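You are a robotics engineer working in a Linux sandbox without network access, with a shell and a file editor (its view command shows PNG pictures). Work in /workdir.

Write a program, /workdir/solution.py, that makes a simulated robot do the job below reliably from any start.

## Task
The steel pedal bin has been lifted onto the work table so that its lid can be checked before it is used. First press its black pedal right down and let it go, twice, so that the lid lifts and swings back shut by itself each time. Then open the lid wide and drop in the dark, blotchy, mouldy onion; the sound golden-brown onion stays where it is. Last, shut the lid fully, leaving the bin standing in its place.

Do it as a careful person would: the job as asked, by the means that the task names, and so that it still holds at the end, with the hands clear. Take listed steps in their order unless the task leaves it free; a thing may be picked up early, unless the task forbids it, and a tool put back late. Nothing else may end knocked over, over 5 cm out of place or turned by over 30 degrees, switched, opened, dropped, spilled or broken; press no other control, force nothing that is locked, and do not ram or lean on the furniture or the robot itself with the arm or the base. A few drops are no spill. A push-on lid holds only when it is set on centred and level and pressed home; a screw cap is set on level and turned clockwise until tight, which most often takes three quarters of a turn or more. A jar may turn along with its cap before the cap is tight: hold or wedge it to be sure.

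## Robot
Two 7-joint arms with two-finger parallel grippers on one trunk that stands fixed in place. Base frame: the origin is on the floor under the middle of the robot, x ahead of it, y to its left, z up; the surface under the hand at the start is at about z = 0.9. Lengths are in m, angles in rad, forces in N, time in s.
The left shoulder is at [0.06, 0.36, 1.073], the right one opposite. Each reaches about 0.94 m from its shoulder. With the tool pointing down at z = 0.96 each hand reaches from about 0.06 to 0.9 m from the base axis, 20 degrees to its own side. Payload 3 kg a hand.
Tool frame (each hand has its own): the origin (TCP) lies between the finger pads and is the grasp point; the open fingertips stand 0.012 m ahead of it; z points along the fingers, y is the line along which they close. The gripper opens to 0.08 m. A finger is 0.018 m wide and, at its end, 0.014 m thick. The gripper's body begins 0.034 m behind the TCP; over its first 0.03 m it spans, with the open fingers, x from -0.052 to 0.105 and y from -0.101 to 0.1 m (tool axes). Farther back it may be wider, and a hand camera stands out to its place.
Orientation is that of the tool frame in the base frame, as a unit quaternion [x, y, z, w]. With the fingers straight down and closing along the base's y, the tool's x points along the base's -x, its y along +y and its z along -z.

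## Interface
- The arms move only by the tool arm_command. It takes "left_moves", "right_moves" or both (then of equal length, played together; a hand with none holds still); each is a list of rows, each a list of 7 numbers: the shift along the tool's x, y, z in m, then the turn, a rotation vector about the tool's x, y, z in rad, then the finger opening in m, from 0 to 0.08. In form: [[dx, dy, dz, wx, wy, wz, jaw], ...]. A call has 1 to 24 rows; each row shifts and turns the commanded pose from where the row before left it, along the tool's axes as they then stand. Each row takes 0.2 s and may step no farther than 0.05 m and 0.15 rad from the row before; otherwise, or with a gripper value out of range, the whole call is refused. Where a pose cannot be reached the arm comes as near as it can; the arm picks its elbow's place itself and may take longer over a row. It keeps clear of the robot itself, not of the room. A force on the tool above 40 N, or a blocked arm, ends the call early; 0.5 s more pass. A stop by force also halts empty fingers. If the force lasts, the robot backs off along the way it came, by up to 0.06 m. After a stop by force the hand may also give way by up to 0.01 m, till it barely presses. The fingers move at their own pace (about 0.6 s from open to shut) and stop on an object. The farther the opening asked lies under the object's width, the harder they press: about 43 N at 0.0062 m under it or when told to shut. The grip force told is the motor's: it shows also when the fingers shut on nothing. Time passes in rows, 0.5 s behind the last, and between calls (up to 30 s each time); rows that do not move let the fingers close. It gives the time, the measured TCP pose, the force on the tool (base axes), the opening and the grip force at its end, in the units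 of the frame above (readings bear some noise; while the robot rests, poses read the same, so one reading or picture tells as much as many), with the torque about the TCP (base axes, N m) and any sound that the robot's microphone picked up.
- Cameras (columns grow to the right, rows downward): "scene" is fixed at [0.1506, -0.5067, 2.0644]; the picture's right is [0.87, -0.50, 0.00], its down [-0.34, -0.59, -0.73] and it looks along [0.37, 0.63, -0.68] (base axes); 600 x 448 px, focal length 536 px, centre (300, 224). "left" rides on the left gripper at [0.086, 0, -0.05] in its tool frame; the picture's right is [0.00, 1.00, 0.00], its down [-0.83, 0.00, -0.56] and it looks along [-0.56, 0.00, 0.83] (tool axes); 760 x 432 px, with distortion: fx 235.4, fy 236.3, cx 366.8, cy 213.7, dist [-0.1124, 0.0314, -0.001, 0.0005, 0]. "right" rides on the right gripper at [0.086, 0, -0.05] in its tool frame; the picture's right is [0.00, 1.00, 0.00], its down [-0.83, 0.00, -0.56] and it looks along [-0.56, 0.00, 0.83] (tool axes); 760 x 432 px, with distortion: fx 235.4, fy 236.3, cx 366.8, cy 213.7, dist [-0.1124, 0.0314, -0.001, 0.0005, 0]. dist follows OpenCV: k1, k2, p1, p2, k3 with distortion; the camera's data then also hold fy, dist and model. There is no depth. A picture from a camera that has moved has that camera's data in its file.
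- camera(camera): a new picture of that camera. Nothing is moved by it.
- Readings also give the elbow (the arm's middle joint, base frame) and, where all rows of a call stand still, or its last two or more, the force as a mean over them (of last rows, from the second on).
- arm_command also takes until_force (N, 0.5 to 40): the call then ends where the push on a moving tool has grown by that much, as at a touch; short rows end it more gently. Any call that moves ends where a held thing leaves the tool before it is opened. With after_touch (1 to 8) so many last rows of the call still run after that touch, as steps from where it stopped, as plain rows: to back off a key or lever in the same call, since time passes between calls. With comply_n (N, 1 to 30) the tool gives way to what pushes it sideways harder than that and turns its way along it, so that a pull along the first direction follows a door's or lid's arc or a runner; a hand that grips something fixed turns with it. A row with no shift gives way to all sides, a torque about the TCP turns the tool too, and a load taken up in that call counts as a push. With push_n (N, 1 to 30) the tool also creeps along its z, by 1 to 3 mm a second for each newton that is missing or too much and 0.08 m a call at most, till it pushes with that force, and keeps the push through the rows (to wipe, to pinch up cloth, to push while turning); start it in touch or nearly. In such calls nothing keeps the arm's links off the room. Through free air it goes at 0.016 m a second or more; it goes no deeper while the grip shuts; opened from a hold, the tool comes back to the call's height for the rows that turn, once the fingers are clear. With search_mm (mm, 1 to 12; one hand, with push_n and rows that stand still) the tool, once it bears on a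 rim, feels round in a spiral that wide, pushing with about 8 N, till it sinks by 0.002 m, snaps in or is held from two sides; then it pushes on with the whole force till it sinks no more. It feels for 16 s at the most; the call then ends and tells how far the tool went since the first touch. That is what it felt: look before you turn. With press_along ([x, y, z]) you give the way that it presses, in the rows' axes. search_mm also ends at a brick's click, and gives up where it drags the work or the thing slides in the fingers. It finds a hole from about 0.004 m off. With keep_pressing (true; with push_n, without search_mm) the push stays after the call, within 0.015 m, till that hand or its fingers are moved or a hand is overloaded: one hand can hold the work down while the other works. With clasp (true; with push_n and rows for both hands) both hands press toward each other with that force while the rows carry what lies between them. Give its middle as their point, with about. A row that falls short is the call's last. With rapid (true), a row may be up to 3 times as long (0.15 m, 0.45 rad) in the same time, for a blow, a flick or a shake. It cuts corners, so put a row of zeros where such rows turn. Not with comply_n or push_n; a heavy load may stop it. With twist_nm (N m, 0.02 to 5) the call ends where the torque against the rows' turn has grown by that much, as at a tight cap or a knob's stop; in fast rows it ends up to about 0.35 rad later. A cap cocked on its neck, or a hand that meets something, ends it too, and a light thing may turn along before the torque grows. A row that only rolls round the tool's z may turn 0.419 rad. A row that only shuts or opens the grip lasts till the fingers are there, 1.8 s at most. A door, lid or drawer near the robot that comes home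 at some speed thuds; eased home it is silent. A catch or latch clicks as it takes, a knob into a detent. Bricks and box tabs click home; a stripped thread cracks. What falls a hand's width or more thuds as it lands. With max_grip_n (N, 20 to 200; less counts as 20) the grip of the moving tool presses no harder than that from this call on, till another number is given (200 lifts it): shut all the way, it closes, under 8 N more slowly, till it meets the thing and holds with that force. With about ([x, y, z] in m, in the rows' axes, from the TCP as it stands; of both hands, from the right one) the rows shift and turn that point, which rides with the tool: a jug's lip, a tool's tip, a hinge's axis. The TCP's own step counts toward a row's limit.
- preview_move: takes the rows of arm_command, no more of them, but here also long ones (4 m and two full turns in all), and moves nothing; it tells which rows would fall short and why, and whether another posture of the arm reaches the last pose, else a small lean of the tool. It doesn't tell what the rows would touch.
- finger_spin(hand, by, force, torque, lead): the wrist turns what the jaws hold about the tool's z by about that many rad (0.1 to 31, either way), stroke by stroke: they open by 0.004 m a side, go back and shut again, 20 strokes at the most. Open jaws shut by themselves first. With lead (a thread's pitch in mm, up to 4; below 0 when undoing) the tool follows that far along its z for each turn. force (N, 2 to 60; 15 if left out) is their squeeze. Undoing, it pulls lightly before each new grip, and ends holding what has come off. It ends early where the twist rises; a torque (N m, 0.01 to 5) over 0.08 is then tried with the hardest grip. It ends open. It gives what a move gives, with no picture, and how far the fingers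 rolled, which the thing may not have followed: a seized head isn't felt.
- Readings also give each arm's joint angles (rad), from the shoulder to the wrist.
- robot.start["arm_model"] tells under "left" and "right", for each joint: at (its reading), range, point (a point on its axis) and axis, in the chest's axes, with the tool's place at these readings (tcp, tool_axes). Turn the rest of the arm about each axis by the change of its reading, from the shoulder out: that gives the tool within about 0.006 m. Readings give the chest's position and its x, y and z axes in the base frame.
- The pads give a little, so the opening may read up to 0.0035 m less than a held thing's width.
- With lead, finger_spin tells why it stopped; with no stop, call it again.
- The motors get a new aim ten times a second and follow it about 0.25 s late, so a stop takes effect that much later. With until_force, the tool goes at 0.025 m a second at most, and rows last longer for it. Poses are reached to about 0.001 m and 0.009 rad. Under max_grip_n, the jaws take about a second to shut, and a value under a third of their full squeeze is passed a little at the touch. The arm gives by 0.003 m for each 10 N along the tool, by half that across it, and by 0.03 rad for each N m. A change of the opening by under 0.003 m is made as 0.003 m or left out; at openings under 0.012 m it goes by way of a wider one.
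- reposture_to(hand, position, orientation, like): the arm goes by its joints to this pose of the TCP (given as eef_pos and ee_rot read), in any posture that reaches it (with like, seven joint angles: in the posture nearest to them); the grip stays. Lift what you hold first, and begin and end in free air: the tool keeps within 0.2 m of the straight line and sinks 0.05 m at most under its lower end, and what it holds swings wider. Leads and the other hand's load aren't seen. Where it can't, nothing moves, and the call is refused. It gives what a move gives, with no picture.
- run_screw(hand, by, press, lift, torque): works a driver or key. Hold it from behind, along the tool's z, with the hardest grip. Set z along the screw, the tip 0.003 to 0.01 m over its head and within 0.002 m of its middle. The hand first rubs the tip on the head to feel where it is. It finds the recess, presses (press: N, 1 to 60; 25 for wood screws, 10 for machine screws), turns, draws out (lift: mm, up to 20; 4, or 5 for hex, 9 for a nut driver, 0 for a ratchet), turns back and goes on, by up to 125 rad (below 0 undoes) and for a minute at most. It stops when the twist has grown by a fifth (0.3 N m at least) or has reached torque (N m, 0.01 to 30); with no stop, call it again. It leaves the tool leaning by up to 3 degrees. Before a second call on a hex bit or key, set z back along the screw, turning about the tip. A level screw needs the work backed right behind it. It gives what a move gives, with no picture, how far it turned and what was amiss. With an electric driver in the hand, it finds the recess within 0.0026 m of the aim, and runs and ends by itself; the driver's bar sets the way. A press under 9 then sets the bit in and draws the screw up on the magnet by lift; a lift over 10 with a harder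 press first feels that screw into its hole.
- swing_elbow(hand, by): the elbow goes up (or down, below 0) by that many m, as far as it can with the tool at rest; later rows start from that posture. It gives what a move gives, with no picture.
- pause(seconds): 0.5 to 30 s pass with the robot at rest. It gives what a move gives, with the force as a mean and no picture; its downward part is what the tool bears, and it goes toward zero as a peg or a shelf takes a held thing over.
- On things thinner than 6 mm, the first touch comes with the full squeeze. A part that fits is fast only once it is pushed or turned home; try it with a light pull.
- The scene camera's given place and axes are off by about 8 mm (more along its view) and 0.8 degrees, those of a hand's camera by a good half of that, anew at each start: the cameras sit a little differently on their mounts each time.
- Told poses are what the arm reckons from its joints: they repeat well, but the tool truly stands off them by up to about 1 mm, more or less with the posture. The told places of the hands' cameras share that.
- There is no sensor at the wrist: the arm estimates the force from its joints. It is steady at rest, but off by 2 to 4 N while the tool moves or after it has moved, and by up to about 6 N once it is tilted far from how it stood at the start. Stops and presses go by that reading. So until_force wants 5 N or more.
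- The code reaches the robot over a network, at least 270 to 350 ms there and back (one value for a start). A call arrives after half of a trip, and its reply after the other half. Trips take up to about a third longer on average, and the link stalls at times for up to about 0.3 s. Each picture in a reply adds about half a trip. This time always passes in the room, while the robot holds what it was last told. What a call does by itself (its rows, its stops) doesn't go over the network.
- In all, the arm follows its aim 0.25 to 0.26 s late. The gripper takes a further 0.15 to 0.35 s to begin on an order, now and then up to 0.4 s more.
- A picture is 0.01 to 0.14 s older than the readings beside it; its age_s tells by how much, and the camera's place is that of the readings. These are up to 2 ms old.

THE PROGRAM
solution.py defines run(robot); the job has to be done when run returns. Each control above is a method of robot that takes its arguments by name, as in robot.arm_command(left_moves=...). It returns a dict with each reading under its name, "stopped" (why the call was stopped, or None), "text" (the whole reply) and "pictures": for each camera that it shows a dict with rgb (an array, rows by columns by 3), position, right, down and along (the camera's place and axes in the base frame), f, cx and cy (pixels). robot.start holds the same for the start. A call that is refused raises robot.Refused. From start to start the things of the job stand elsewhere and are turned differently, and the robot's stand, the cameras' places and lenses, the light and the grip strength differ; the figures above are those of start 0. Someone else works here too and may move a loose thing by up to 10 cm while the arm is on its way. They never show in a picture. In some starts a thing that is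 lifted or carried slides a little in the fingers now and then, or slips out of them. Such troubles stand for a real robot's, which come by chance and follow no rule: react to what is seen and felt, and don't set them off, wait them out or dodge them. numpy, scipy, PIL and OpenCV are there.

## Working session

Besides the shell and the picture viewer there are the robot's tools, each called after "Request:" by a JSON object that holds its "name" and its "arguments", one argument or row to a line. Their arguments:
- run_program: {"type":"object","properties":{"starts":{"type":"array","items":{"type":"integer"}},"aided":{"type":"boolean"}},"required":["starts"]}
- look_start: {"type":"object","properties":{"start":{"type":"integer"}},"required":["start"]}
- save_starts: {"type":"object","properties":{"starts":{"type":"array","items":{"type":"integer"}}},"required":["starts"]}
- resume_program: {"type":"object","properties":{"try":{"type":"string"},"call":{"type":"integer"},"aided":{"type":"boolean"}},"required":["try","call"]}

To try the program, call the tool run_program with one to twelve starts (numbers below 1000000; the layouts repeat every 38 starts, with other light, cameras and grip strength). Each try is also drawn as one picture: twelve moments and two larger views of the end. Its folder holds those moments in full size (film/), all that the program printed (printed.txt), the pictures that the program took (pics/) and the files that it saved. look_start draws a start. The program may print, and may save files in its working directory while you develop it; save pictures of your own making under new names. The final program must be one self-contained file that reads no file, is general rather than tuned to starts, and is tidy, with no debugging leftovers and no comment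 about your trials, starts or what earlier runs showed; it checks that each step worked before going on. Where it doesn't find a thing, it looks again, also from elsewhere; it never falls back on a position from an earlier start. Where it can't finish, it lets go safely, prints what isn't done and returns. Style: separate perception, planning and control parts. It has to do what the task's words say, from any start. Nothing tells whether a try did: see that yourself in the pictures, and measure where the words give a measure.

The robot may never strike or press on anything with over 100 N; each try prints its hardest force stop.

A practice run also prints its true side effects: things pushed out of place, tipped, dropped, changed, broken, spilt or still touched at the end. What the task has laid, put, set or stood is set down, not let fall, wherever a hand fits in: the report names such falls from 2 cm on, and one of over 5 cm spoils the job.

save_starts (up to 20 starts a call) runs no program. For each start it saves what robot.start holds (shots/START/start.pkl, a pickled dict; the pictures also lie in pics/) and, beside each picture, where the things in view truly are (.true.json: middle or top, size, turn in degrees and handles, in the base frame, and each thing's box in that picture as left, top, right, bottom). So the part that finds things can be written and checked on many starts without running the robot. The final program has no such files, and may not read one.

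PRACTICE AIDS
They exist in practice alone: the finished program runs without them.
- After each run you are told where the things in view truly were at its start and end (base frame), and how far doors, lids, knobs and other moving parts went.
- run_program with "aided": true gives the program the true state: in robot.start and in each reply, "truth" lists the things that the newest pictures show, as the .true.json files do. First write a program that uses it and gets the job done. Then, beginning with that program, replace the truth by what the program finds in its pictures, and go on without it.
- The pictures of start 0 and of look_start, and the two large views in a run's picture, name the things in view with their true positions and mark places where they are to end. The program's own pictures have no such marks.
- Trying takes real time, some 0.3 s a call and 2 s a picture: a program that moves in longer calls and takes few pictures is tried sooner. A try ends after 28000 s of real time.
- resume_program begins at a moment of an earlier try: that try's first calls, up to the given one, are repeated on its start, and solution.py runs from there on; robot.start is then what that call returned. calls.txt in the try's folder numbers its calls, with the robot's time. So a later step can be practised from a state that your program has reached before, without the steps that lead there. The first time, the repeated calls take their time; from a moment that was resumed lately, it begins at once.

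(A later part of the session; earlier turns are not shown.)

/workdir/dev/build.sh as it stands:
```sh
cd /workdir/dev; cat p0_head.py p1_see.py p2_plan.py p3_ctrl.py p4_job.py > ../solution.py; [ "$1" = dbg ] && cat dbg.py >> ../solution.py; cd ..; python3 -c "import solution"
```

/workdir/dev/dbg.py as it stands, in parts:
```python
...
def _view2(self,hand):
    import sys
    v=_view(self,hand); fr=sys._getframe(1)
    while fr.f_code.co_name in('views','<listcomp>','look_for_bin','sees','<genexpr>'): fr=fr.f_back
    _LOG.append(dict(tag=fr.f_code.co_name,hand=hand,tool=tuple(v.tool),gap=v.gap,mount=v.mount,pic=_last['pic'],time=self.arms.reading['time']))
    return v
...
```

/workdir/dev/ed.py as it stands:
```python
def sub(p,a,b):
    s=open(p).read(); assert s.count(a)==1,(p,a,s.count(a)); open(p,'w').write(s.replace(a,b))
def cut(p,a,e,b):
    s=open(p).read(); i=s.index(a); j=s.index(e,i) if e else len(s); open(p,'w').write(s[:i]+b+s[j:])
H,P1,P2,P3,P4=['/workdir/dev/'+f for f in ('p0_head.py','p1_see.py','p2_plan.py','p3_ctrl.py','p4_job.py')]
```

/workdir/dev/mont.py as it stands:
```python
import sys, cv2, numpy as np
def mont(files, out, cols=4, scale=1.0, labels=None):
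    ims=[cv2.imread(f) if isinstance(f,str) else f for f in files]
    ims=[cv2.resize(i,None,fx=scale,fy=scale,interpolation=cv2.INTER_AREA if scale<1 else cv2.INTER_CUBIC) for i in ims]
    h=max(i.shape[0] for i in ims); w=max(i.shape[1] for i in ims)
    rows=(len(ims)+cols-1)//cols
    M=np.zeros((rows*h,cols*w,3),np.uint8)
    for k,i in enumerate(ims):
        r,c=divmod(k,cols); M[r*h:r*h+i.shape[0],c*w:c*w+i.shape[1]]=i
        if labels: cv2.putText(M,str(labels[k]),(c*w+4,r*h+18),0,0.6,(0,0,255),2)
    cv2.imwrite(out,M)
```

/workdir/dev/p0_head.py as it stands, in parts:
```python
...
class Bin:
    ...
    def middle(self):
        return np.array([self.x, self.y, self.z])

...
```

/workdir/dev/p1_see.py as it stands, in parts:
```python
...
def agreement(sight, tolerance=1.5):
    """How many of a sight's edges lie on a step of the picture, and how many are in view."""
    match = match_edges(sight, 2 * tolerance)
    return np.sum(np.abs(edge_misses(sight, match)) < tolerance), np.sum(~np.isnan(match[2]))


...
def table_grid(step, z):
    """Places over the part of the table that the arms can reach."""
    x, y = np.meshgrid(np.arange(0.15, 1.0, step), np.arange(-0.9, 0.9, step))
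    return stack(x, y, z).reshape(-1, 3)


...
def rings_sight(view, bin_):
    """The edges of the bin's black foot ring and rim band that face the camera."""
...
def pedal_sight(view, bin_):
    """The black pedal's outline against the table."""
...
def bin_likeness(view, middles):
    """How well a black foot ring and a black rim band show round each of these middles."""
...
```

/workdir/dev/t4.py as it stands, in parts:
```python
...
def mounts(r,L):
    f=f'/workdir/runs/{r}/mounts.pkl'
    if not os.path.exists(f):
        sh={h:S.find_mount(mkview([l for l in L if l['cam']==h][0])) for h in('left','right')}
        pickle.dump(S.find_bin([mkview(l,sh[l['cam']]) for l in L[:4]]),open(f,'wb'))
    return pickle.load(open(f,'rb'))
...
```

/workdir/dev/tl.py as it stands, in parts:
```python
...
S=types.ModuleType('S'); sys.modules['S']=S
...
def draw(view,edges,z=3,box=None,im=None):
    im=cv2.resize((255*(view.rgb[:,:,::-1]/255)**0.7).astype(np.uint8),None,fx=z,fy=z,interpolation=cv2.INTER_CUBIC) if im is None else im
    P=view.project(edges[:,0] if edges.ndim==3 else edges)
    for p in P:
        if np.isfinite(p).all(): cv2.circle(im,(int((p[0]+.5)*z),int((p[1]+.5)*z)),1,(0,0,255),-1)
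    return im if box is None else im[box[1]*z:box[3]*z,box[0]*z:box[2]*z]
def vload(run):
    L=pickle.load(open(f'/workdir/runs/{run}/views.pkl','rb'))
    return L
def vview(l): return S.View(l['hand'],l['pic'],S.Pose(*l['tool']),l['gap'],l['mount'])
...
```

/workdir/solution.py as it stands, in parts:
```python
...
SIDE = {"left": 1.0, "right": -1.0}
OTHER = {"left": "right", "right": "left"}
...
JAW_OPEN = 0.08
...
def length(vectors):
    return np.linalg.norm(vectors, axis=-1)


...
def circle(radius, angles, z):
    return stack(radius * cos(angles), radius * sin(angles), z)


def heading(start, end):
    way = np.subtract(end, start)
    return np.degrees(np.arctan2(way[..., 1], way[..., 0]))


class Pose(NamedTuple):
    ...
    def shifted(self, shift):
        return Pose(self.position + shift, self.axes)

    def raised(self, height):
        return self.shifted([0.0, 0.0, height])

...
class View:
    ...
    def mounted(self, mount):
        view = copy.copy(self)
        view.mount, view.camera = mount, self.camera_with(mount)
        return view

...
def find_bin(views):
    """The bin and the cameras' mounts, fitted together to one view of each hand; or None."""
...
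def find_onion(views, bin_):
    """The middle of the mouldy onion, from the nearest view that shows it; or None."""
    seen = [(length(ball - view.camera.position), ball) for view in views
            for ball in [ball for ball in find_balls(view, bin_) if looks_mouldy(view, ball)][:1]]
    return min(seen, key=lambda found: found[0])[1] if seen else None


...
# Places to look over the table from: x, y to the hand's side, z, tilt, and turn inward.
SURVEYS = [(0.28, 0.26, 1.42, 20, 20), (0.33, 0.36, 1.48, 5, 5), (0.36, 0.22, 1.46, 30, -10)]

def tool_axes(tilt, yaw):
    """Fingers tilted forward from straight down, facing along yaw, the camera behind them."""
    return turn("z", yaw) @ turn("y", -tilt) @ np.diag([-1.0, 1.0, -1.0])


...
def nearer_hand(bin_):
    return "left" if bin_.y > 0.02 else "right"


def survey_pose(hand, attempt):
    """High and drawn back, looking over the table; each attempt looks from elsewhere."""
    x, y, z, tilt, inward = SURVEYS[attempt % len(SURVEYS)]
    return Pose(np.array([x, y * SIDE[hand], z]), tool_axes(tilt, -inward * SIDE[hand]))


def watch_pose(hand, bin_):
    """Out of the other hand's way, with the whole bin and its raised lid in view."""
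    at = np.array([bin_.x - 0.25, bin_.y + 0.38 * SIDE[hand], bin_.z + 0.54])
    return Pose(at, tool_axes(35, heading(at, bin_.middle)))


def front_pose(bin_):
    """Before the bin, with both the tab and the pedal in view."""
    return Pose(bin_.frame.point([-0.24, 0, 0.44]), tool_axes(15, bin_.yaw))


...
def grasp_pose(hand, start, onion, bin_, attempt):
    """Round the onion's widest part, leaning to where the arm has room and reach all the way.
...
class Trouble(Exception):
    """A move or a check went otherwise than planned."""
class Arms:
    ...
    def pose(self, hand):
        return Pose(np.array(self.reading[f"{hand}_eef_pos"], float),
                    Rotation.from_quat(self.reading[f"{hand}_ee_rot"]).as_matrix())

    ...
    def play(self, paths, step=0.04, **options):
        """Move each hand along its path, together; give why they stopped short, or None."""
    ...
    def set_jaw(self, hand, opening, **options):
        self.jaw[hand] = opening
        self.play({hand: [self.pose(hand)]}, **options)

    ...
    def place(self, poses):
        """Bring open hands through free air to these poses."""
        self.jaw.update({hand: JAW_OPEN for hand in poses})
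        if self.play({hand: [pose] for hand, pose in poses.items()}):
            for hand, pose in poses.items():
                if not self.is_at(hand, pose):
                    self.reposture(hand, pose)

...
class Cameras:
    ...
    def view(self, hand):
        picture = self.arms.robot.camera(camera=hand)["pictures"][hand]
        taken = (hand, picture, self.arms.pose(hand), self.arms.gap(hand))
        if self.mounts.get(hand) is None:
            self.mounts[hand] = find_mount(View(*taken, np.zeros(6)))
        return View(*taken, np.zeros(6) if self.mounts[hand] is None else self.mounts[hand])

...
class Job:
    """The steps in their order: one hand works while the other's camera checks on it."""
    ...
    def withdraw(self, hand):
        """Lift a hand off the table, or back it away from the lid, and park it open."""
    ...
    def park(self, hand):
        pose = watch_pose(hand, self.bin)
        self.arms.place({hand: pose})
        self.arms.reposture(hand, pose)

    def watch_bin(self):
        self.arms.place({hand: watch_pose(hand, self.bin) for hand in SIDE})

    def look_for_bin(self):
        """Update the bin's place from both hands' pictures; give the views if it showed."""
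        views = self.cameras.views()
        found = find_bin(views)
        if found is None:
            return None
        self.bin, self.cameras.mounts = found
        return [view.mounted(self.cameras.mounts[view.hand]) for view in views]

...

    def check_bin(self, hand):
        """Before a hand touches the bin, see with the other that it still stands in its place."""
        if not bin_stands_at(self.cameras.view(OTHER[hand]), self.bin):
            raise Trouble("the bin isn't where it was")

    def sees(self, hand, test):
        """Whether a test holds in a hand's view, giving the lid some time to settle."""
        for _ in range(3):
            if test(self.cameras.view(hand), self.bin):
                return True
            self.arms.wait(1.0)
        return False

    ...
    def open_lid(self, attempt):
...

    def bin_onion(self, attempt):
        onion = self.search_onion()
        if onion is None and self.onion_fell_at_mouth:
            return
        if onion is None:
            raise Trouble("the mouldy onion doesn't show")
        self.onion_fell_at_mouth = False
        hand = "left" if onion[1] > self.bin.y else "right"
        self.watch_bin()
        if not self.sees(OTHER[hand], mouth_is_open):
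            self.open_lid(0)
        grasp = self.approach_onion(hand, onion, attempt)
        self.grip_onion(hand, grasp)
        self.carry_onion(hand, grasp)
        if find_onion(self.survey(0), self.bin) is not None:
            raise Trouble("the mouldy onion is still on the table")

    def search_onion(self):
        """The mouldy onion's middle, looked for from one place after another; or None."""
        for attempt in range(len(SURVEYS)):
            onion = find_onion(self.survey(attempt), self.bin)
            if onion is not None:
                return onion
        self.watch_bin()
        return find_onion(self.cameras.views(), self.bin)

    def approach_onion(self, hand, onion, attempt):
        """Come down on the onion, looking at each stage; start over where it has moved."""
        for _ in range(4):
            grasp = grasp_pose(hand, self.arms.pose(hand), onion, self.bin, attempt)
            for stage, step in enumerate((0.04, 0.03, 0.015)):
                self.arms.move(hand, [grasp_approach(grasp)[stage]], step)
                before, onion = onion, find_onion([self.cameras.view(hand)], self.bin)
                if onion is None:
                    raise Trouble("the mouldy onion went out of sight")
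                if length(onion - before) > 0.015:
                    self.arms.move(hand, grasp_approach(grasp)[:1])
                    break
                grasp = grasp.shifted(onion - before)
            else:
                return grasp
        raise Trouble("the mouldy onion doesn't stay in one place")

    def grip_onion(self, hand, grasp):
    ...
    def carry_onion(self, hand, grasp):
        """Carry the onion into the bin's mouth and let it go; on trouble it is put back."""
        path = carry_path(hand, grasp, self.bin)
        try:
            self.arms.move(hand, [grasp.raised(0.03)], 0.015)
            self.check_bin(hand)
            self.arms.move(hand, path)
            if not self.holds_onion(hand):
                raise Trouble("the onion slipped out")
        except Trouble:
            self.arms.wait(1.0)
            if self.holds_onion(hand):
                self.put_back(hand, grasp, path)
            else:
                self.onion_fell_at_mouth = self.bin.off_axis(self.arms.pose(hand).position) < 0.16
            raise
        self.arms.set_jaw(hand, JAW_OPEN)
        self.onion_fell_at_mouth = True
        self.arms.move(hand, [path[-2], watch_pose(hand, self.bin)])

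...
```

```bash
cd /workdir; for s in 152 161 153; do echo == $s; awk '/carry_onion/{f=1} f' runs/017_start$s/dbg.txt | cut -c1-170 | grep -v -E "survey|park|watch_bin" | head -24; done; grep -c -E "lower_lid.*thud" runs/01[67]_*/dbg.txt | tr '\n' ' '
```

```text
== 152
86 carry_onion l err [-0.2 -1.4 -0.9] F [0.7, -0.9, -2.6] gap 0.0725 [ 0.  -0.1 -0.1  2.5  0.6  1.2  0.7]  
    bin_stands_at True
95 carry_onion l err [-0.1  2.1 64.7] F [-0.8, 1.3, -0.7] gap 0.0 [ 0.4  0.1  0.2  1.3 -0.   1.5  0. ]  the held thing left the tool
99 withdraw l err [ 0.7  0.1 -0.1] F [0.5, 0.6, 1.1] gap 0.0 [ 0.4  0.2  0.2  1.  -0.1  1.8  0. ]  
    find_bin [0.6011 0.0479 0.8999 0.0015]
    find_onion None
    find_bin [ 0.6015  0.0492  0.9    -0.0289]
    find_onion None
    find_bin None
    find_bin [0.6012 0.0483 0.9    0.1091]
    find_onion None
    find_bin [ 0.6001  0.0487  0.9    -0.0869]
    find_onion None
    find_bin None
    find_bin [0.6013 0.0486 0.8998 0.0824]
    find_onion None
    find_bin [0.6007 0.0492 0.9    0.001 ]
    find_onion None
    find_bin None
    find_bin [ 0.6013  0.0487  0.8999 -0.019 ]
    find_onion None
    find_bin [0.6002 0.0493 0.9    0.1165]
    find_onion None
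    find_bin None
== 161
91 carry_onion l err [-0.3  0.5 -0.1] F [1.0, -1.0, -4.3] gap 0.0722 [ 0.4  0.5 -0.1  1.7  0.6  1.4  0.8]  
    bin_stands_at True
99 carry_onion l err [-115.8  252.1 -102.8] F [2.5, -1.5, -0.8] gap 0.0 [ 0.5 -0.2 -0.1  2.   0.2  0.7  0.2]  the held thing left the tool
    find_bin [ 0.7504 -0.1533  0.8996 -0.3401]
    find_onion [ 0.5649 -0.0076  0.9296]
120 approach_onion l err [ 0.1 -1.2  1. ] F [0.3, -0.6, -1.1] gap 0.0798 [ 0.5  0.1 -0.1  2.   0.8  1.   1.4]  
    find_onion [ 0.561  -0.0065  0.9295]
123 approach_onion l err [-0.3 -0.4 -0.7] F [-0.6, -3.2, -0.8] gap 0.0798 [ 0.5  0.2 -0.1  2.1  0.9  0.9  1.3]  
    find_onion [ 0.5578 -0.0058  0.9295]
125 approach_onion l err [ 0.3 -0.6  0.8] F [0.4, -0.1, -2.5] gap 0.0798 [ 0.5  0.2 -0.   2.1  0.9  0.8  1.2]  
    find_onion [ 0.5564 -0.006   0.9295]
129 grip_onion l err [ 0.6 10.  11.2] F [0.1, -0.8, -1.8] gap 0.0798 [ 0.6  0.3 -0.   2.1  1.   0.7  1.2]  stopped in row 13 (left hand): the force on the tool changed by
132 withdraw l err [0.1 0.1 0.1] F [1.2, -0.9, -2.1] gap 0.0798 [ 0.6  0.1 -0.1  2.   0.8  0.9  1.5]  
    find_bin [ 0.7509 -0.1533  0.8998 -0.3268]
    find_onion [ 0.5626 -0.0082  0.9298]
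154 approach_onion l err [-0.1  1.1  0.1] F [1.3, 0.6, -2.0] gap 0.0798 [ 0.5  0.1 -0.1  2.1  0.8  1.   1.4]  
    find_onion [ 0.5594 -0.0069  0.9298]
157 approach_onion l err [ 0.5  0.3 -0.8] F [0.2, -0.5, -1.9] gap 0.0798 [ 0.5  0.2 -0.   2.1  0.9  0.9  1.3]  
    find_onion [ 0.5586 -0.0073  0.9297]
158 approach_onion l err [-0.6 -0.1  0.2] F [1.1, 0.5, -1.3] gap 0.0798 [ 0.5  0.2 -0.   2.1  0.9  0.8  1.2]  
    find_onion [ 0.5584 -0.0069  0.9297]
163 grip_onion l err [0.4 0.1 0.9] F [1.3, -0.8, -2.3] gap 0.0798 [ 0.6  0.3 -0.   2.1  1.   0.7  1.2]  
164 grip_onion l err [0.1 0.3 0.2] F [-0.3, -0.5, -0.2] gap 0.0699 [ 0.6  0.3 -0.   2.1  1.   0.7  1.2]  
166 carry_onion l err [-0.1 -0.2 -1. ] F [0.8, -0.9, -3.7] gap 0.0699 [ 0.6  0.3 -0.   2.1  1.   0.8  1.3]  
== 153
96 carry_onion l err [-0.2 -0.6 -1. ] F [-1.9, -0.6, -2.6] gap 0.0724 [ 0.4  0.4 -0.2  1.8  0.7  1.4  0.7]  
    bin_stands_at True
103 carry_onion l err [-115.9  251.  -114.3] F [-1.0, 0.8, -1.7] gap 0.0 [ 0.5 -0.2 -0.1  2.1  0.2  0.7  0.2]  the held thing left the tool
    find_bin [ 0.7517 -0.1024  0.8998 -0.33  ]
    find_onion [0.6633 0.1303 0.9298]
126 approach_onion l err [-0.  -0.3 -0. ] F [-3.9, 0.7, -0.5] gap 0.0798 [ 0.4  0.6 -0.5  1.3  0.8  1.7  0.9]  
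    find_onion [0.6677 0.1308 0.9298]
129 approach_onion l err [-0.1 -0.2 -0.2] F [-2.1, -0.3, -0.1] gap 0.0798 [ 0.4  0.6 -0.5  1.4  0.8  1.6  0.9]  
    find_onion [0.6676 0.1312 0.9299]
131 approach_onion l err [ 0.  -0.6 -0.5] F [-1.3, 2.0, 1.2] gap 0.0798 [ 0.5  0.6 -0.4  1.5  0.8  1.5  0.8]  
    find_onion [0.6672 0.1306 0.9299]
135 grip_onion l err [-0.2  1.2  0.4] F [-1.8, 2.7, 0.8] gap 0.0798 [ 0.5  0.6 -0.4  1.6  0.9  1.4  0.8]  
137 grip_onion l err [-0.1 -0.2  0.2] F [-1.5, 2.5, 0.6] gap 0.0711 [ 0.5  0.6 -0.4  1.6  0.9  1.4  0.8]  
138 carry_onion l err [ 0.8  0.3 -0.5] F [-3.0, 0.7, -4.8] gap 0.0711 [ 0.5  0.6 -0.5  1.6  0.9  1.4  0.9]  
    bin_stands_at True
148 carry_onion l err [-2.1  0.6  0.9] F [-2.4, 3.2, -4.8] gap 0.0707 [ 1.1  0.5 -0.6  1.3  0.5  0.3 -0.3]  
149 carry_onion l err [0.  0.  0.3] F [-2.1, 2.8, -3.8] gap 0.0799 [ 1.1  0.5 -0.6  1.3  0.5  0.3 -0.3] thud 
153 carry_onion l err [-0.3 -0.1 -0.1] F [0.8, -0.6, -0.4] gap 0.0799 [ 1.  -0.6 -0.6  1.7 -0.   1.4 -0.6]  
    find_bin [ 0.7517 -0.1028  0.8998 -0.4234]
    find_onion None
162 face_bin r err [-1.1 -1.5  0.1] F [0.5, 0.5, -1.9] gap 0.0799 [ 0.1 -0.2  0.4  1.7 -0.   1.5  0.5]  
162 face_bin l err [-0.8 -1.7  0.7] F [-1.1, 1.2, -0.5] gap 0.0799 [ 1.  -0.6 -0.6  1.7 -0.   1.4 -0.6]  
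    find_bin [ 0.75   -0.1016  0.9001 -0.3649]
    raised_lid_angle 94.0
runs/016_start114/dbg.txt:0 runs/016_start115/dbg.txt:0 runs/016_start116/dbg.txt:0 runs/016_start117/dbg.txt:0 runs/016_start118/dbg.txt:0 runs/016_start121/dbg.txt:0 runs/016_start123/dbg.txt:0 runs/016_start124/dbg.txt:0 runs/017_start114/dbg.txt:0 runs/017_start115/dbg.txt:0 runs/017_start118/dbg.txt:0 runs/017_start152/dbg.txt:0 runs/017_start153/dbg.txt:0 runs/017_start155/dbg.txt:0 runs/017_start156/dbg.txt:0 runs/017_start161/dbg.txt:0 
```

```bash
cd /workdir/dev; cat > t13.py <<'EOF'
from tl import *
L=vload('017_start152'); b=S.Bin(.6,.05,.9,0)
idx=[i for i,l in enumerate(L) if l['tag']=='survey' and abs(l['tool'][0][0]-0.36)<0.01][:2]
vs=[vview(L[i]) for i in idx]; ims=[]
m=S.table_grid(0.006,0.9); lk=sum(S.bin_likeness(v,m) for v in vs); print(m[np.argmax(lk)],lk.max(), sum(S.bin_likeness(v,b.middle[None]) for v in vs))
for v in vs:
    print(S.agreement(S.rings_sight(v,b)),S.agreement(S.pedal_sight(v,b)))
    ims.append(draw(v,np.vstack([S.rings_sight(v,b).edges,S.pedal_sight(v,b).edges]),1))
mont(ims,'c.png',2)
EOF
python3 t13.py
```

```text
[0.6   0.048 0.9  ] 1.2468791 [1.2806]
(np.int64(66), np.int64(66)) (np.int64(0), np.int64(0))
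(np.int64(59), np.int64(62)) (np.int64(0), np.int64(0))
```

View /workdir/dev/c.png

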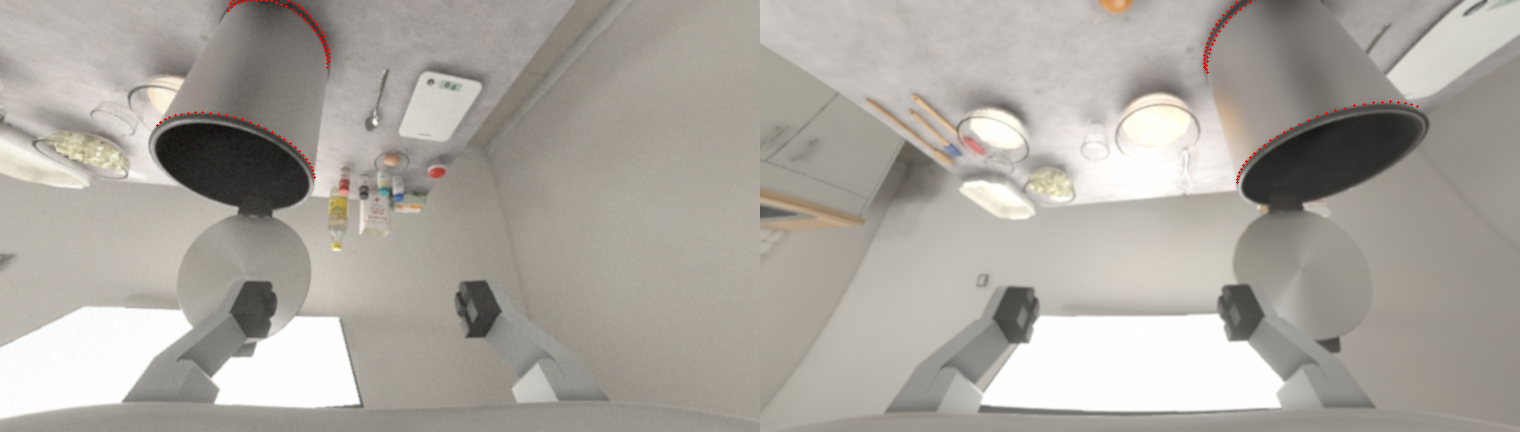

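```bash
cd /workdir/dev; python3 - <<'EOF'
from ed import *
sub(P2,'(0.36, 0.22, 1.46, 30, -10)]','(0.26, 0.18, 1.48, 5, 0)]')
cut(P4,'    def look_for_bin','    def check_bin','''    def look_from(self, poses):
        """Look with both hands; give whether the bin showed, and the views.

        The bin's place is brought up to date.
        """
        self.arms.place(poses)
        views = self.cameras.views()
        found = find_bin(views)
        if found is not None:
            self.bin, self.cameras.mounts = found
            views = [view.mounted(self.cameras.mounts[view.hand]) for view in views]
        return found is not None, views

    def survey(self, attempt):
        showed, _ = self.look_from(survey_poses(attempt))
        if not showed:
            raise Trouble("the bin doesn't show")

    def face_bin(self, attempt):
        """Measure the bin from close by; give the working hand and the other hand's view."""
        if attempt > 0:
            self.survey(attempt - 1)
        hand, expected = nearer_hand(self.bin), front_pose(self.bin)
        showed, views = self.look_from({**watch_poses(self.bin), hand: expected})
        if not showed or length(front_pose(self.bin).position - expected.position) > 0.04:
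            raise Trouble("the bin isn't where it was")
        return hand, next(view for view in views if view.hand != hand)

''')
cut(P4,'    def watch_bin','    def look_from','')
sub(P4,'pose = watch_pose(hand, self.bin)\n','pose = watch_poses(self.bin)[hand]\n')
sub(P4,'[path[-2], watch_pose(hand, self.bin)]','[path[-2], watch_poses(self.bin)[hand]]')
cut(P4,'    def bin_onion','    def approach_onion','''    def bin_onion(self, attempt):
        onion = self.search_onion([*map(survey_poses, range(len(SURVEYS))), watch_poses(self.bin)])
        if onion is None and self.onion_fell_at_mouth:
            print("The onion left the fingers over the bin's mouth, and it isn't on the table.")
            return
        if onion is None:
            raise Trouble("the mouldy onion doesn't show")
        self.onion_fell_at_mouth = False
        hand = "left" if onion[1] > self.bin.y else "right"
        self.arms.place(watch_poses(self.bin))
        if not self.sees(OTHER[hand], mouth_is_open):
            self.open_lid(0)
        grasp = self.approach_onion(hand, onion, attempt)
        self.grip_onion(hand, grasp)
        self.carry_onion(hand, grasp)
        if self.search_onion([survey_poses(0)]) is not None:
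            raise Trouble("the mouldy onion is still on the table")

    def search_onion(self, lookouts):
        """The mouldy onion's middle, looked for from one place after another; or None."""
        for poses in lookouts:
            _, views = self.look_from(poses)
            onion = find_onion(views, self.bin)
            if onion is not None:
                return onion
        return None

''')
cut(P2,'def survey_pose','def front_pose','''def survey_poses(attempt):
    """Both hands high and drawn back, looking over the table; each attempt from elsewhere."""
    x, y, z, tilt, inward = SURVEYS[attempt % len(SURVEYS)]
    return {hand: Pose(np.array([x, y * side, z]), tool_axes(tilt, -inward * side))
            for hand, side in SIDE.items()}


def watch_poses(bin_):
    """Each hand out of the other's way, with the whole bin and its raised lid in view."""
    places = {hand: bin_.middle + [-0.25, 0.38 * side, 0.54] for hand, side in SIDE.items()}
    return {hand: Pose(at, tool_axes(35, heading(at, bin_.middle))) for hand, at in places.items()}


''')
EOF
sed -i "s/'look_for_bin'/'look_from'/" dbg.py
cat > hack_move.py <<'EOF'


# practice harness: first set the onion down elsewhere, and misreport it once
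_bo=Job.bin_onion
def _bo2(self,attempt):
    if attempt==0:
        seed=int(np.asarray(self.arms.robot.start['pictures']['scene']['rgb'],np.int64).sum()); rng=np.random.default_rng(seed)
        onion=self.search_onion([survey_poses(0)]); self.arms.place(watch_poses(self.bin))
        a=rng.uniform(-130,60); new=onion+circle(0.1,a,0)
        g2=grasp_pose('left',self.arms.pose('left'),new,self.bin,0)
        gp=globals()['grasp_pose']
        globals()['grasp_pose']=lambda h,s,o,b,t: g2.shifted(o-new)
        g=self.approach_onion('left',onion,0); self.grip_onion('left',g)
        globals()['grasp_pose']=gp
        self.arms.play({'left':[g.raised(0.04),g2.raised(0.03)]})
        self.arms.play({'left':[g2.raised(0.002)]},0.005,until_force=8)
        self.arms.set_jaw('left',JAW_OPEN); self.withdraw('left')
        print('HACK moved by heading',round(a),new,'tool z',g2.axes[:,2])
        so=self.search_onion
        def once(l):
            self.search_onion=so; print('seen at',so(l)); return onion
        self.search_onion=once
    _bo(self,attempt)
Job.bin_onion=_bo2
EOF
cd ..; sh dev/build.sh dbg; cat dev/hack_move.py >> solution.py; python3 -c "import solution"; grep -n "watch_pose\b\|survey_pose\b" dev/p*.py
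```

```text
(no output)
```

Request:
{"name": "run_program", "arguments": {
  "starts": [190,191,192,193,194,197,199,200],
  "aided": true
}}

```text
start 190: the program ran to its end; ended at 178 s after 89 calls; force stops 0; side effects: none; picture: runs/018_start190/film.png
truly, at the start (base frame, m): pedal middle [0.45, 0.05, 0.939], turned to -0.0 degrees (shut 0.0, open 6.0); pedal bin lid middle [0.599, 0.05, 1.263], turned to -0.0 degrees (shut 0.0, open 94.0); mouldy onion middle [0.45, 0.3, 0.939], turned -90.0 degrees; pedal bin middle [0.6, 0.05, 1.072], turned -90.0 degrees; kitchen scale tare button middle [0.594, 0.425, 0.919], slid to -0.0 (shut 0.0, open 0.002); drinking glass middle [0.764, -0.378, 0.954], turned -90.0 degrees; onion middle [0.43, -0.25, 0.939], turned -90.0 degrees; kitchen scale middle [0.68, 0.48, 0.909], turned -90.0 degrees; tablespoon middle [0.69, 0.31, 0.909], turned -2.0 degrees; large glass mixing bowl middle [0.75, -0.2, 0.952], turned -90.0 degrees
truly, at the end (base frame, m): pedal middle [0.45, 0.05, 0.939], turned to -0.0 degrees (shut 0.0, open 6.0); pedal bin lid middle [0.599, 0.05, 1.263], turned to -0.0 degrees (shut 0.0, open 94.0); pedal bin middle [0.6, 0.05, 1.072], turned -90.0 degrees
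truly, parts that move: pedal turns from 0 (shut) to 6 (open) degrees: -0 at the start, -0 to 6.4 on the way, -0 at the end; pedal bin lid turns from 0 (shut) to 94 (open) degrees: -0 at the start, -0 to 94 on the way, -0 at the end; kitchen scale tare button slides from 0 (shut) to 2 (open) mm: -0 at the start, -0 to -0 on the way, -0 at the end; dial turns from 0 (shut) to 355 (open) degrees: 0 at the start, 0 to 0 on the way, 0 at the end
HACK moved by heading -2 [0.547  0.2959 0.9299] tool z [-0.2843 -0.5461 -0.788 ]
seen at [0.5446 0.2959 0.9298]
Done: the pedal was pressed twice, the mouldy onion is in the bin, the lid is shut.

start 191: the program ran to its end; ended at 201 s after 93 calls; force stops 0; side effects: none; picture: runs/018_start191/film.png
truly, at the start (base frame, m): pedal middle [0.6, -0.1, 0.939], turned to -0.0 degrees (shut 0.0, open 6.0); pedal bin lid middle [0.749, -0.1, 1.263], turned to -0.0 degrees (shut 0.0, open 94.0); mouldy onion middle [0.6, 0.15, 0.939], turned -90.0 degrees; pedal bin middle [0.75, -0.1, 1.072], turned -90.0 degrees; onion middle [0.58, -0.4, 0.939], turned -90.0 degrees; kitchen scale tare button middle [0.744, 0.275, 0.919], slid to -0.0 (shut 0.0, open 0.002)
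truly, at the end (base frame, m): pedal middle [0.6, -0.1, 0.939], turned to -0.0 degrees (shut 0.0, open 6.0); pedal bin lid middle [0.749, -0.1, 1.263], turned to -0.0 degrees (shut 0.0, open 94.0); pedal bin middle [0.75, -0.1, 1.072], turned -90.0 degrees
truly, parts that move: pedal turns from 0 (shut) to 6 (open) degrees: -0 at the start, -0 to 6.3 on the way, -0 at the end; pedal bin lid turns from 0 (shut) to 94 (open) degrees: -0 at the start, -0 to 91.4 on the way, -0 at the end; kitchen scale tare button slides from 0 (shut) to 2 (open) mm: -0 at the start, -0 to -0 on the way, -0 at the end
HACK moved by heading -36 [0.6807 0.0916 0.9298] tool z [-0.2444 -0.5651 -0.788 ]
seen at [0.6781 0.0912 0.9298]
Done: the pedal was pressed twice, the mouldy onion is in the bin, the lid is shut.

start 192: the program ran to its end; ended at 179 s after 89 calls; force stops 0; side effects: none; picture: runs/018_start192/film.png
truly, at the start (base frame, m): pedal middle [0.5, -0.05, 0.939], turned to -0.0 degrees (shut 0.0, open 6.0); pedal bin lid middle [0.649, -0.05, 1.263], turned to -0.0 degrees (shut 0.0, open 94.0); mouldy onion middle [0.5, 0.2, 0.939], turned -90.0 degrees; pedal bin middle [0.65, -0.05, 1.072], turned -90.0 degrees; onion middle [0.48, -0.35, 0.939], turned -90.0 degrees; kitchen scale tare button middle [0.644, 0.325, 0.919], slid to -0.0 (shut 0.0, open 0.002); kitchen scale middle [0.73, 0.38, 0.909], turned -90.0 degrees; large glass mixing bowl middle [0.8, -0.3, 0.952], turned -90.0 degrees
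truly, at the end (base frame, m): pedal middle [0.5, -0.05, 0.939], turned to -0.0 degrees (shut 0.0, open 6.0); pedal bin lid middle [0.649, -0.05, 1.263], turned to -0.0 degrees (shut 0.0, open 94.0); pedal bin middle [0.65, -0.05, 1.072], turned -90.0 degrees
truly, parts that move: pedal turns from 0 (shut) to 6 (open) degrees: -0 at the start, -0 to 6.4 on the way, -0 at the end; pedal bin lid turns from 0 (shut) to 94 (open) degrees: -0 at the start, -0 to 91.6 on the way, -0 at the end; kitchen scale tare button slides from 0 (shut) to 2 (open) mm: -0 at the start, -0 to -0 on the way, -0 at the end
HACK moved by heading -44 [0.5721 0.1312 0.9297] tool z [ 0.4141 -0.2802 -0.866 ]
seen at [0.5734 0.1308 0.9298]
Done: the pedal was pressed twice, the mouldy onion is in the bin, the lid is shut.

start 193: the program ran to its end; ended at 180 s after 88 calls; force stops 0; side effects: none; picture: runs/018_start193/film.png
truly, at the start (base frame, m): pedal middle [0.4, -0.15, 0.939], turned to -0.0 degrees (shut 0.0, open 6.0); pedal bin lid middle [0.549, -0.15, 1.263], turned to -0.0 degrees (shut 0.0, open 94.0); mouldy onion middle [0.4, 0.1, 0.939], turned -90.0 degrees; pedal bin middle [0.55, -0.15, 1.072], turned -90.0 degrees; large glass mixing bowl middle [0.7, -0.4, 0.952], turned -90.0 degrees; kitchen scale middle [0.63, 0.28, 0.909], turned -90.0 degrees; kitchen scale tare button middle [0.544, 0.225, 0.919], slid to -0.0 (shut 0.0, open 0.002); onion middle [0.38, -0.45, 0.939], turned -90.0 degrees; drinking glass middle [0.714, -0.578, 0.954], turned -90.0 degrees
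truly, at the end (base frame, m): pedal middle [0.4, -0.15, 0.939], turned to -0.0 degrees (shut 0.0, open 6.0); pedal bin lid middle [0.549, -0.15, 1.263], turned to -0.0 degrees (shut 0.0, open 94.0); pedal bin middle [0.55, -0.15, 1.072], turned -90.0 degrees
truly, parts that move: pedal turns from 0 (shut) to 6 (open) degrees: -0 at the start, -0 to 6.4 on the way, -0 at the end; pedal bin lid turns from 0 (shut) to 94 (open) degrees: -0 at the start, -0 to 90.9 on the way, -0 at the end; kitchen scale tare button slides from 0 (shut) to 2 (open) mm: -0 at the start, -0 to -0 on the way, -0 at the end
HACK moved by heading -68 [0.4369 0.0061 0.9301] tool z [ 0.4596 -0.1969 -0.866 ]
seen at [0.4306 0.0034 0.9299]
Done: the pedal was pressed twice, the mouldy onion is in the bin, the lid is shut.

start 194: the program ran to its end; ended at 191 s after 88 calls; force stops 0; side effects: none; picture: runs/018_start194/film.png
truly, at the start (base frame, m): pedal middle [0.6, -0.1, 0.939], turned to -0.0 degrees (shut 0.0, open 6.0); pedal bin lid middle [0.749, -0.1, 1.263], turned to -0.0 degrees (shut 0.0, open 94.0); mouldy onion middle [0.6, 0.15, 0.939], turned -90.0 degrees; pedal bin middle [0.75, -0.1, 1.072], turned -90.0 degrees; onion middle [0.58, -0.4, 0.939], turned -90.0 degrees; kitchen scale tare button middle [0.744, 0.275, 0.919], slid to -0.0 (shut 0.0, open 0.002)
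truly, at the end (base frame, m): pedal middle [0.6, -0.1, 0.939], turned to -0.0 degrees (shut 0.0, open 6.0); pedal bin lid middle [0.749, -0.1, 1.263], turned to -0.0 degrees (shut 0.0, open 94.0); pedal bin middle [0.75, -0.1, 1.072], turned -90.0 degrees
truly, parts that move: pedal turns from 0 (shut) to 6 (open) degrees: -0 at the start, -0 to 6.3 on the way, -0 at the end; pedal bin lid turns from 0 (shut) to 94 (open) degrees: -0 at the start, -0 to 91.7 on the way, -0 at the end; kitchen scale tare button slides from 0 (shut) to 2 (open) mm: -0 at the start, -0 to -0 on the way, -0 at the end
HACK moved by heading -61 [0.6477 0.0621 0.9299] tool z [ 0.446 -0.226 -0.866]
seen at [0.6505 0.0607 0.9298]
Done: the pedal was pressed twice, the mouldy onion is in the bin, the lid is shut.

start 197: the program ran to its end; ended at 181 s after 88 calls; force stops 0; side effects: none; picture: runs/018_start197/film.png
truly, at the start (base frame, m): pedal middle [0.45, -0.1, 0.939], turned to -0.0 degrees (shut 0.0, open 6.0); pedal bin lid middle [0.599, -0.1, 1.263], turned to -0.0 degrees (shut 0.0, open 94.0); mouldy onion middle [0.45, 0.15, 0.939], turned -90.0 degrees; pedal bin middle [0.6, -0.1, 1.072], turned -90.0 degrees; kitchen scale tare button middle [0.594, 0.275, 0.919], slid to -0.0 (shut 0.0, open 0.002); large glass mixing bowl middle [0.75, -0.35, 0.952], turned -90.0 degrees; onion middle [0.43, -0.4, 0.939], turned -90.0 degrees; kitchen scale middle [0.68, 0.33, 0.909], turned -90.0 degrees; drinking glass middle [0.764, -0.528, 0.954], turned -90.0 degrees
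truly, at the end (base frame, m): pedal middle [0.45, -0.1, 0.939], turned to -0.0 degrees (shut 0.0, open 6.0); pedal bin lid middle [0.599, -0.1, 1.263], turned to -0.0 degrees (shut 0.0, open 94.0); pedal bin middle [0.6, -0.1, 1.072], turned -90.0 degrees
truly, parts that move: pedal turns from 0 (shut) to 6 (open) degrees: -0 at the start, -0 to 6.4 on the way, -0 at the end; pedal bin lid turns from 0 (shut) to 94 (open) degrees: -0 at the start, -0 to 91.3 on the way, -0 at the end; kitchen scale tare button slides from 0 (shut) to 2 (open) mm: -0 at the start, -0 to -0 on the way, -0 at the end
HACK moved by heading -125 [0.393  0.0675 0.9298] tool z [-0.4804 -0.385  -0.788 ]
seen at [0.3933 0.0742 0.9299]
Done: the pedal was pressed twice, the mouldy onion is in the bin, the lid is shut.

start 199: the program ran to its end; ended at 224 s after 110 calls; force stops 0; side effects: none; picture: runs/018_start199/film.png
truly, at the start (base frame, m): pedal middle [0.6, -0.15, 0.939], turned to -0.0 degrees (shut 0.0, open 6.0); pedal bin lid middle [0.749, -0.15, 1.263], turned to -0.0 degrees (shut 0.0, open 94.0); mouldy onion middle [0.6, 0.1, 0.939], turned -90.0 degrees; pedal bin middle [0.75, -0.15, 1.072], turned -90.0 degrees; onion middle [0.58, -0.45, 0.939], turned -90.0 degrees; kitchen scale tare button middle [0.744, 0.225, 0.919], slid to -0.0 (shut 0.0, open 0.002)
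truly, at the end (base frame, m): pedal middle [0.6, -0.15, 0.939], turned to -0.0 degrees (shut 0.0, open 6.0); pedal bin lid middle [0.749, -0.15, 1.263], turned to -0.0 degrees (shut 0.0, open 94.0); pedal bin middle [0.75, -0.15, 1.072], turned -90.0 degrees
truly, parts that move: pedal turns from 0 (shut) to 6 (open) degrees: -0 at the start, -0 to 6.3 on the way, -0 at the end; pedal bin lid turns from 0 (shut) to 94 (open) degrees: -0 at the start, -0 to 91 on the way, -0 at the end; kitchen scale tare button slides from 0 (shut) to 2 (open) mm: -0 at the start, -0 to -0 on the way, -0 at the end
HACK moved by heading 4 [0.6981 0.1062 0.9299] tool z [-0.2276 -0.5721 -0.788 ]
seen at [0.6961 0.1131 0.9298]
Trouble trying to shut the lid: the lid isn't seen to be shut
Done: the pedal was pressed twice, the mouldy onion is in the bin, the lid is shut.

start 200: the program ran to its end; ended at 176 s after 89 calls; force stops 0; side effects: none; picture: runs/018_start200/film.png
truly, at the start (base frame, m): pedal middle [0.45, 0.0, 0.939], turned to -0.0 degrees (shut 0.0, open 6.0); pedal bin lid middle [0.599, 0.0, 1.263], turned to -0.0 degrees (shut 0.0, open 94.0); mouldy onion middle [0.45, 0.25, 0.939], turned -90.0 degrees; pedal bin middle [0.6, 0.0, 1.072], turned -90.0 degrees; kitchen scale tare button middle [0.594, 0.375, 0.919], slid to -0.0 (shut 0.0, open 0.002); onion middle [0.43, -0.3, 0.939], turned -90.0 degrees; large glass mixing bowl middle [0.75, -0.25, 0.952], turned -90.0 degrees; kitchen scale middle [0.68, 0.43, 0.909], turned -90.0 degrees; drinking glass middle [0.764, -0.428, 0.954], turned -90.0 degrees; tablespoon middle [0.69, 0.26, 0.909], turned -2.0 degrees
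truly, at the end (base frame, m): pedal middle [0.451, 0.0, 0.939], turned to -0.0 degrees (shut 0.0, open 6.0); pedal bin lid middle [0.6, 0.0, 1.263], turned to -0.0 degrees (shut 0.0, open 94.0); pedal bin middle [0.601, 0.0, 1.072], turned -90.0 degrees
truly, parts that move: pedal turns from 0 (shut) to 6 (open) degrees: -0 at the start, -0 to 6.4 on the way, -0 at the end; pedal bin lid turns from 0 (shut) to 94 (open) degrees: -0 at the start, -0 to 94 on the way, -0 at the end; kitchen scale tare button slides from 0 (shut) to 2 (open) mm: -0 at the start, -0 to -0 on the way, -0 at the end; dial turns from 0 (shut) to 355 (open) degrees: 0 at the start, 0 to 0 on the way, 0 at the end
HACK moved by heading 12 [0.5476 0.2718 0.9298] tool z [-0.3101 -0.5318 -0.788 ]
seen at [0.5477 0.2718 0.9299]
Done: the pedal was pressed twice, the mouldy onion is in the bin, the lid is shut.
```

```bash
cd /workdir; awk '/lower_lid/{f=1} f' runs/018_start199/dbg.txt | cut -c1-170; grep -B3 -m1 lower_lid runs/018_start199/dbg.txt | cut -c1-170; grep -E "open_lid|find_bin|raised" runs/018_start200/dbg.txt | cut -c1-170; grep -h carry_onion runs/018_*/dbg.txt | awk '{for(i=1;i<=NF;i++) if($i=="gap") printf "%s ",$(i+1)}'
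```

```text
168 lower_lid r err [ 0.4 -1.5 -0.3] F [-0.2, -1.0, 0.6] gap 0.0799 [ 0.1  0.4 -0.3  1.3  1.7  1.2 -1.7]  
    bin_stands_at True
172 lower_lid r err [-0.1 -0.1  0.2] F [-0.2, -1.3, 0.4] gap 0.0799 [ 0.1  0.6 -0.3  1.   1.7  1.  -1.6]  
175 lower_lid r err [-0.3  0.8 -0.7] F [0.4, 0.9, -1.6] gap 0.0799 [ 0.2  0.2 -0.2  1.6  1.7  1.  -1.8]  
183 lower_lid r err [ 0.3 -0.5  0.5] F [-0.8, 1.7, -0.6] gap 0.0799 [-0.4 -0.5  0.6  2.4 -0.4  0.1  0.6]  
187 lower_lid r err [ 0.9 -0.4  0.1] F [-0.5, -0.5, 0.2] gap 0.0799 [-0.5 -0.5  0.7  2.5 -0.4 -0.   0.7]  
190 lower_lid r err [-0.1  0.9 -0.3] F [-0.5, 1.0, 0.1] gap 0.0799 [ 0.1 -0.3  0.3  1.8 -0.   1.4  0.4]  
193 park r err [ 0.3 -0.8  0.4] F [0.8, 0.7, 0.0] gap 0.0799 [ 0.2 -0.2 -0.7  1.4  0.5  1.8 -1.3]  
    lid_is_shut True
    lid_is_shut False
    lid_is_shut False
    lid_is_shut False
203 park l err [ 0.2 -0.3  0.4] F [0.8, -2.7, 1.4] gap 0.0799 [ 0.9 -0.5 -0.5  1.7  0.1  1.3 -0.6]  
206 park r err [ 0.2  0.2 -0. ] F [-0.3, 0.0, 0.4] gap 0.0799 [ 0.8 -0.4 -1.   1.4  0.2  1.7 -1.2]  
209 look_from l err [ 0.5 -0.4 -0.4] F [0.3, -0.9, -0.3] gap 0.0799 [ 0.3 -0.9  0.   2.   0.   1.7  0. ]  
209 look_from r err [ 0.7  0.6 -0.9] F [0.3, 0.3, 0.0] gap 0.0799 [ 0.2 -0.9  0.1  2.   0.1  1.7 -0. ]  
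    find_bin [ 0.7505 -0.1516  0.8998 -0.1683]
214 look_from l err [0.4 1.3 0.2] F [-1.3, -2.2, 2.7] gap 0.0799 [ 0.6 -0.5 -0.3  1.7  0.2  1.4 -0.7]  
214 look_from r err [-0.5  1.   0.8] F [-0.9, 1.4, 0.6] gap 0.0799 [ 0.1 -0.3  0.3  1.8  0.   1.4  0.4]  
    find_bin [ 0.7491 -0.1503  0.8997 -0.1353]
219 park r err [ 0.5 -1.1 -0.3] F [0.7, 0.2, -1.6] gap 0.0799 [ 0.2 -0.2 -0.7  1.4  0.5  1.8 -1.4]  
    lid_is_shut True
    lid_is_shut False
    lid_is_shut True
162 look_from r err [-0.6  0.7 -0.1] F [0.1, 0.1, 0.1] gap 0.0799 [ 0.  -0.3  0.4  1.8  0.   1.4  0.4]  
    find_bin [ 0.7488 -0.1502  0.9    -0.2223]
    raised_lid_angle 93.5
168 lower_lid r err [ 0.4 -1.5 -0.3] F [-0.2, -1.0, 0.6] gap 0.0799 [ 0.1  0.4 -0.3  1.3  1.7  1.2 -1.7]  
    find_bin [ 0.6003  0.0001  0.8996 -0.0061]
    find_bin [ 0.6004 -0.0005  0.9001 -0.0076]
    find_bin [ 0.6009  0.0001  0.9    -0.1053]
41 open_lid r err [-0.5  0.2 -0.4] F [-0.2, 1.9, 1.8] gap 0.0 [-0.2 -0.9  1.   2.5  0.   0.5  0.9]  
43 open_lid r err [-0.6  0.3 -0.1] F [-0.9, 2.4, 2.1] gap 0.0 [-0.3 -0.8  1.   2.4 -0.   0.4  0.8]  
53 open_lid r err [-0.   0.1  0.2] F [-1.6, 3.2, 2.9] gap 0.0 [-1.5 -0.7  1.5  1.6 -0.2  0.   0.9]  
56 open_lid r err [ 0.9  1.  -0.5] F [-0.6, 1.3, 2.7] gap 0.0 [ 0.2 -0.6  0.1  2.1  0.2  0.5 -0.2]  
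    raised_lid_angle 94.0
    find_bin [ 0.6004 -0.0003  0.8998 -0.1826]
    find_bin [ 0.6    -0.0007  0.8999 -0.1721]
    find_bin [ 0.6001 -0.0006  0.8999 -0.2868]
    find_bin [ 0.6    -0.0007  0.9001 -0.1999]
    raised_lid_angle 94.0
0.0724 0.0717 0.0801 0.0801 0.072 0.072 0.0801 0.0801 0.0724 0.0724 0.0799 0.0799 0.0711 0.0711 0.08 0.08 0.071 0.071 0.0801 0.0801 0.0722 0.0718 0.0799 0.0799 0.0717 0.0717 0.0799 0.0799 0.0725 0.0725 0.08 0.08 
```

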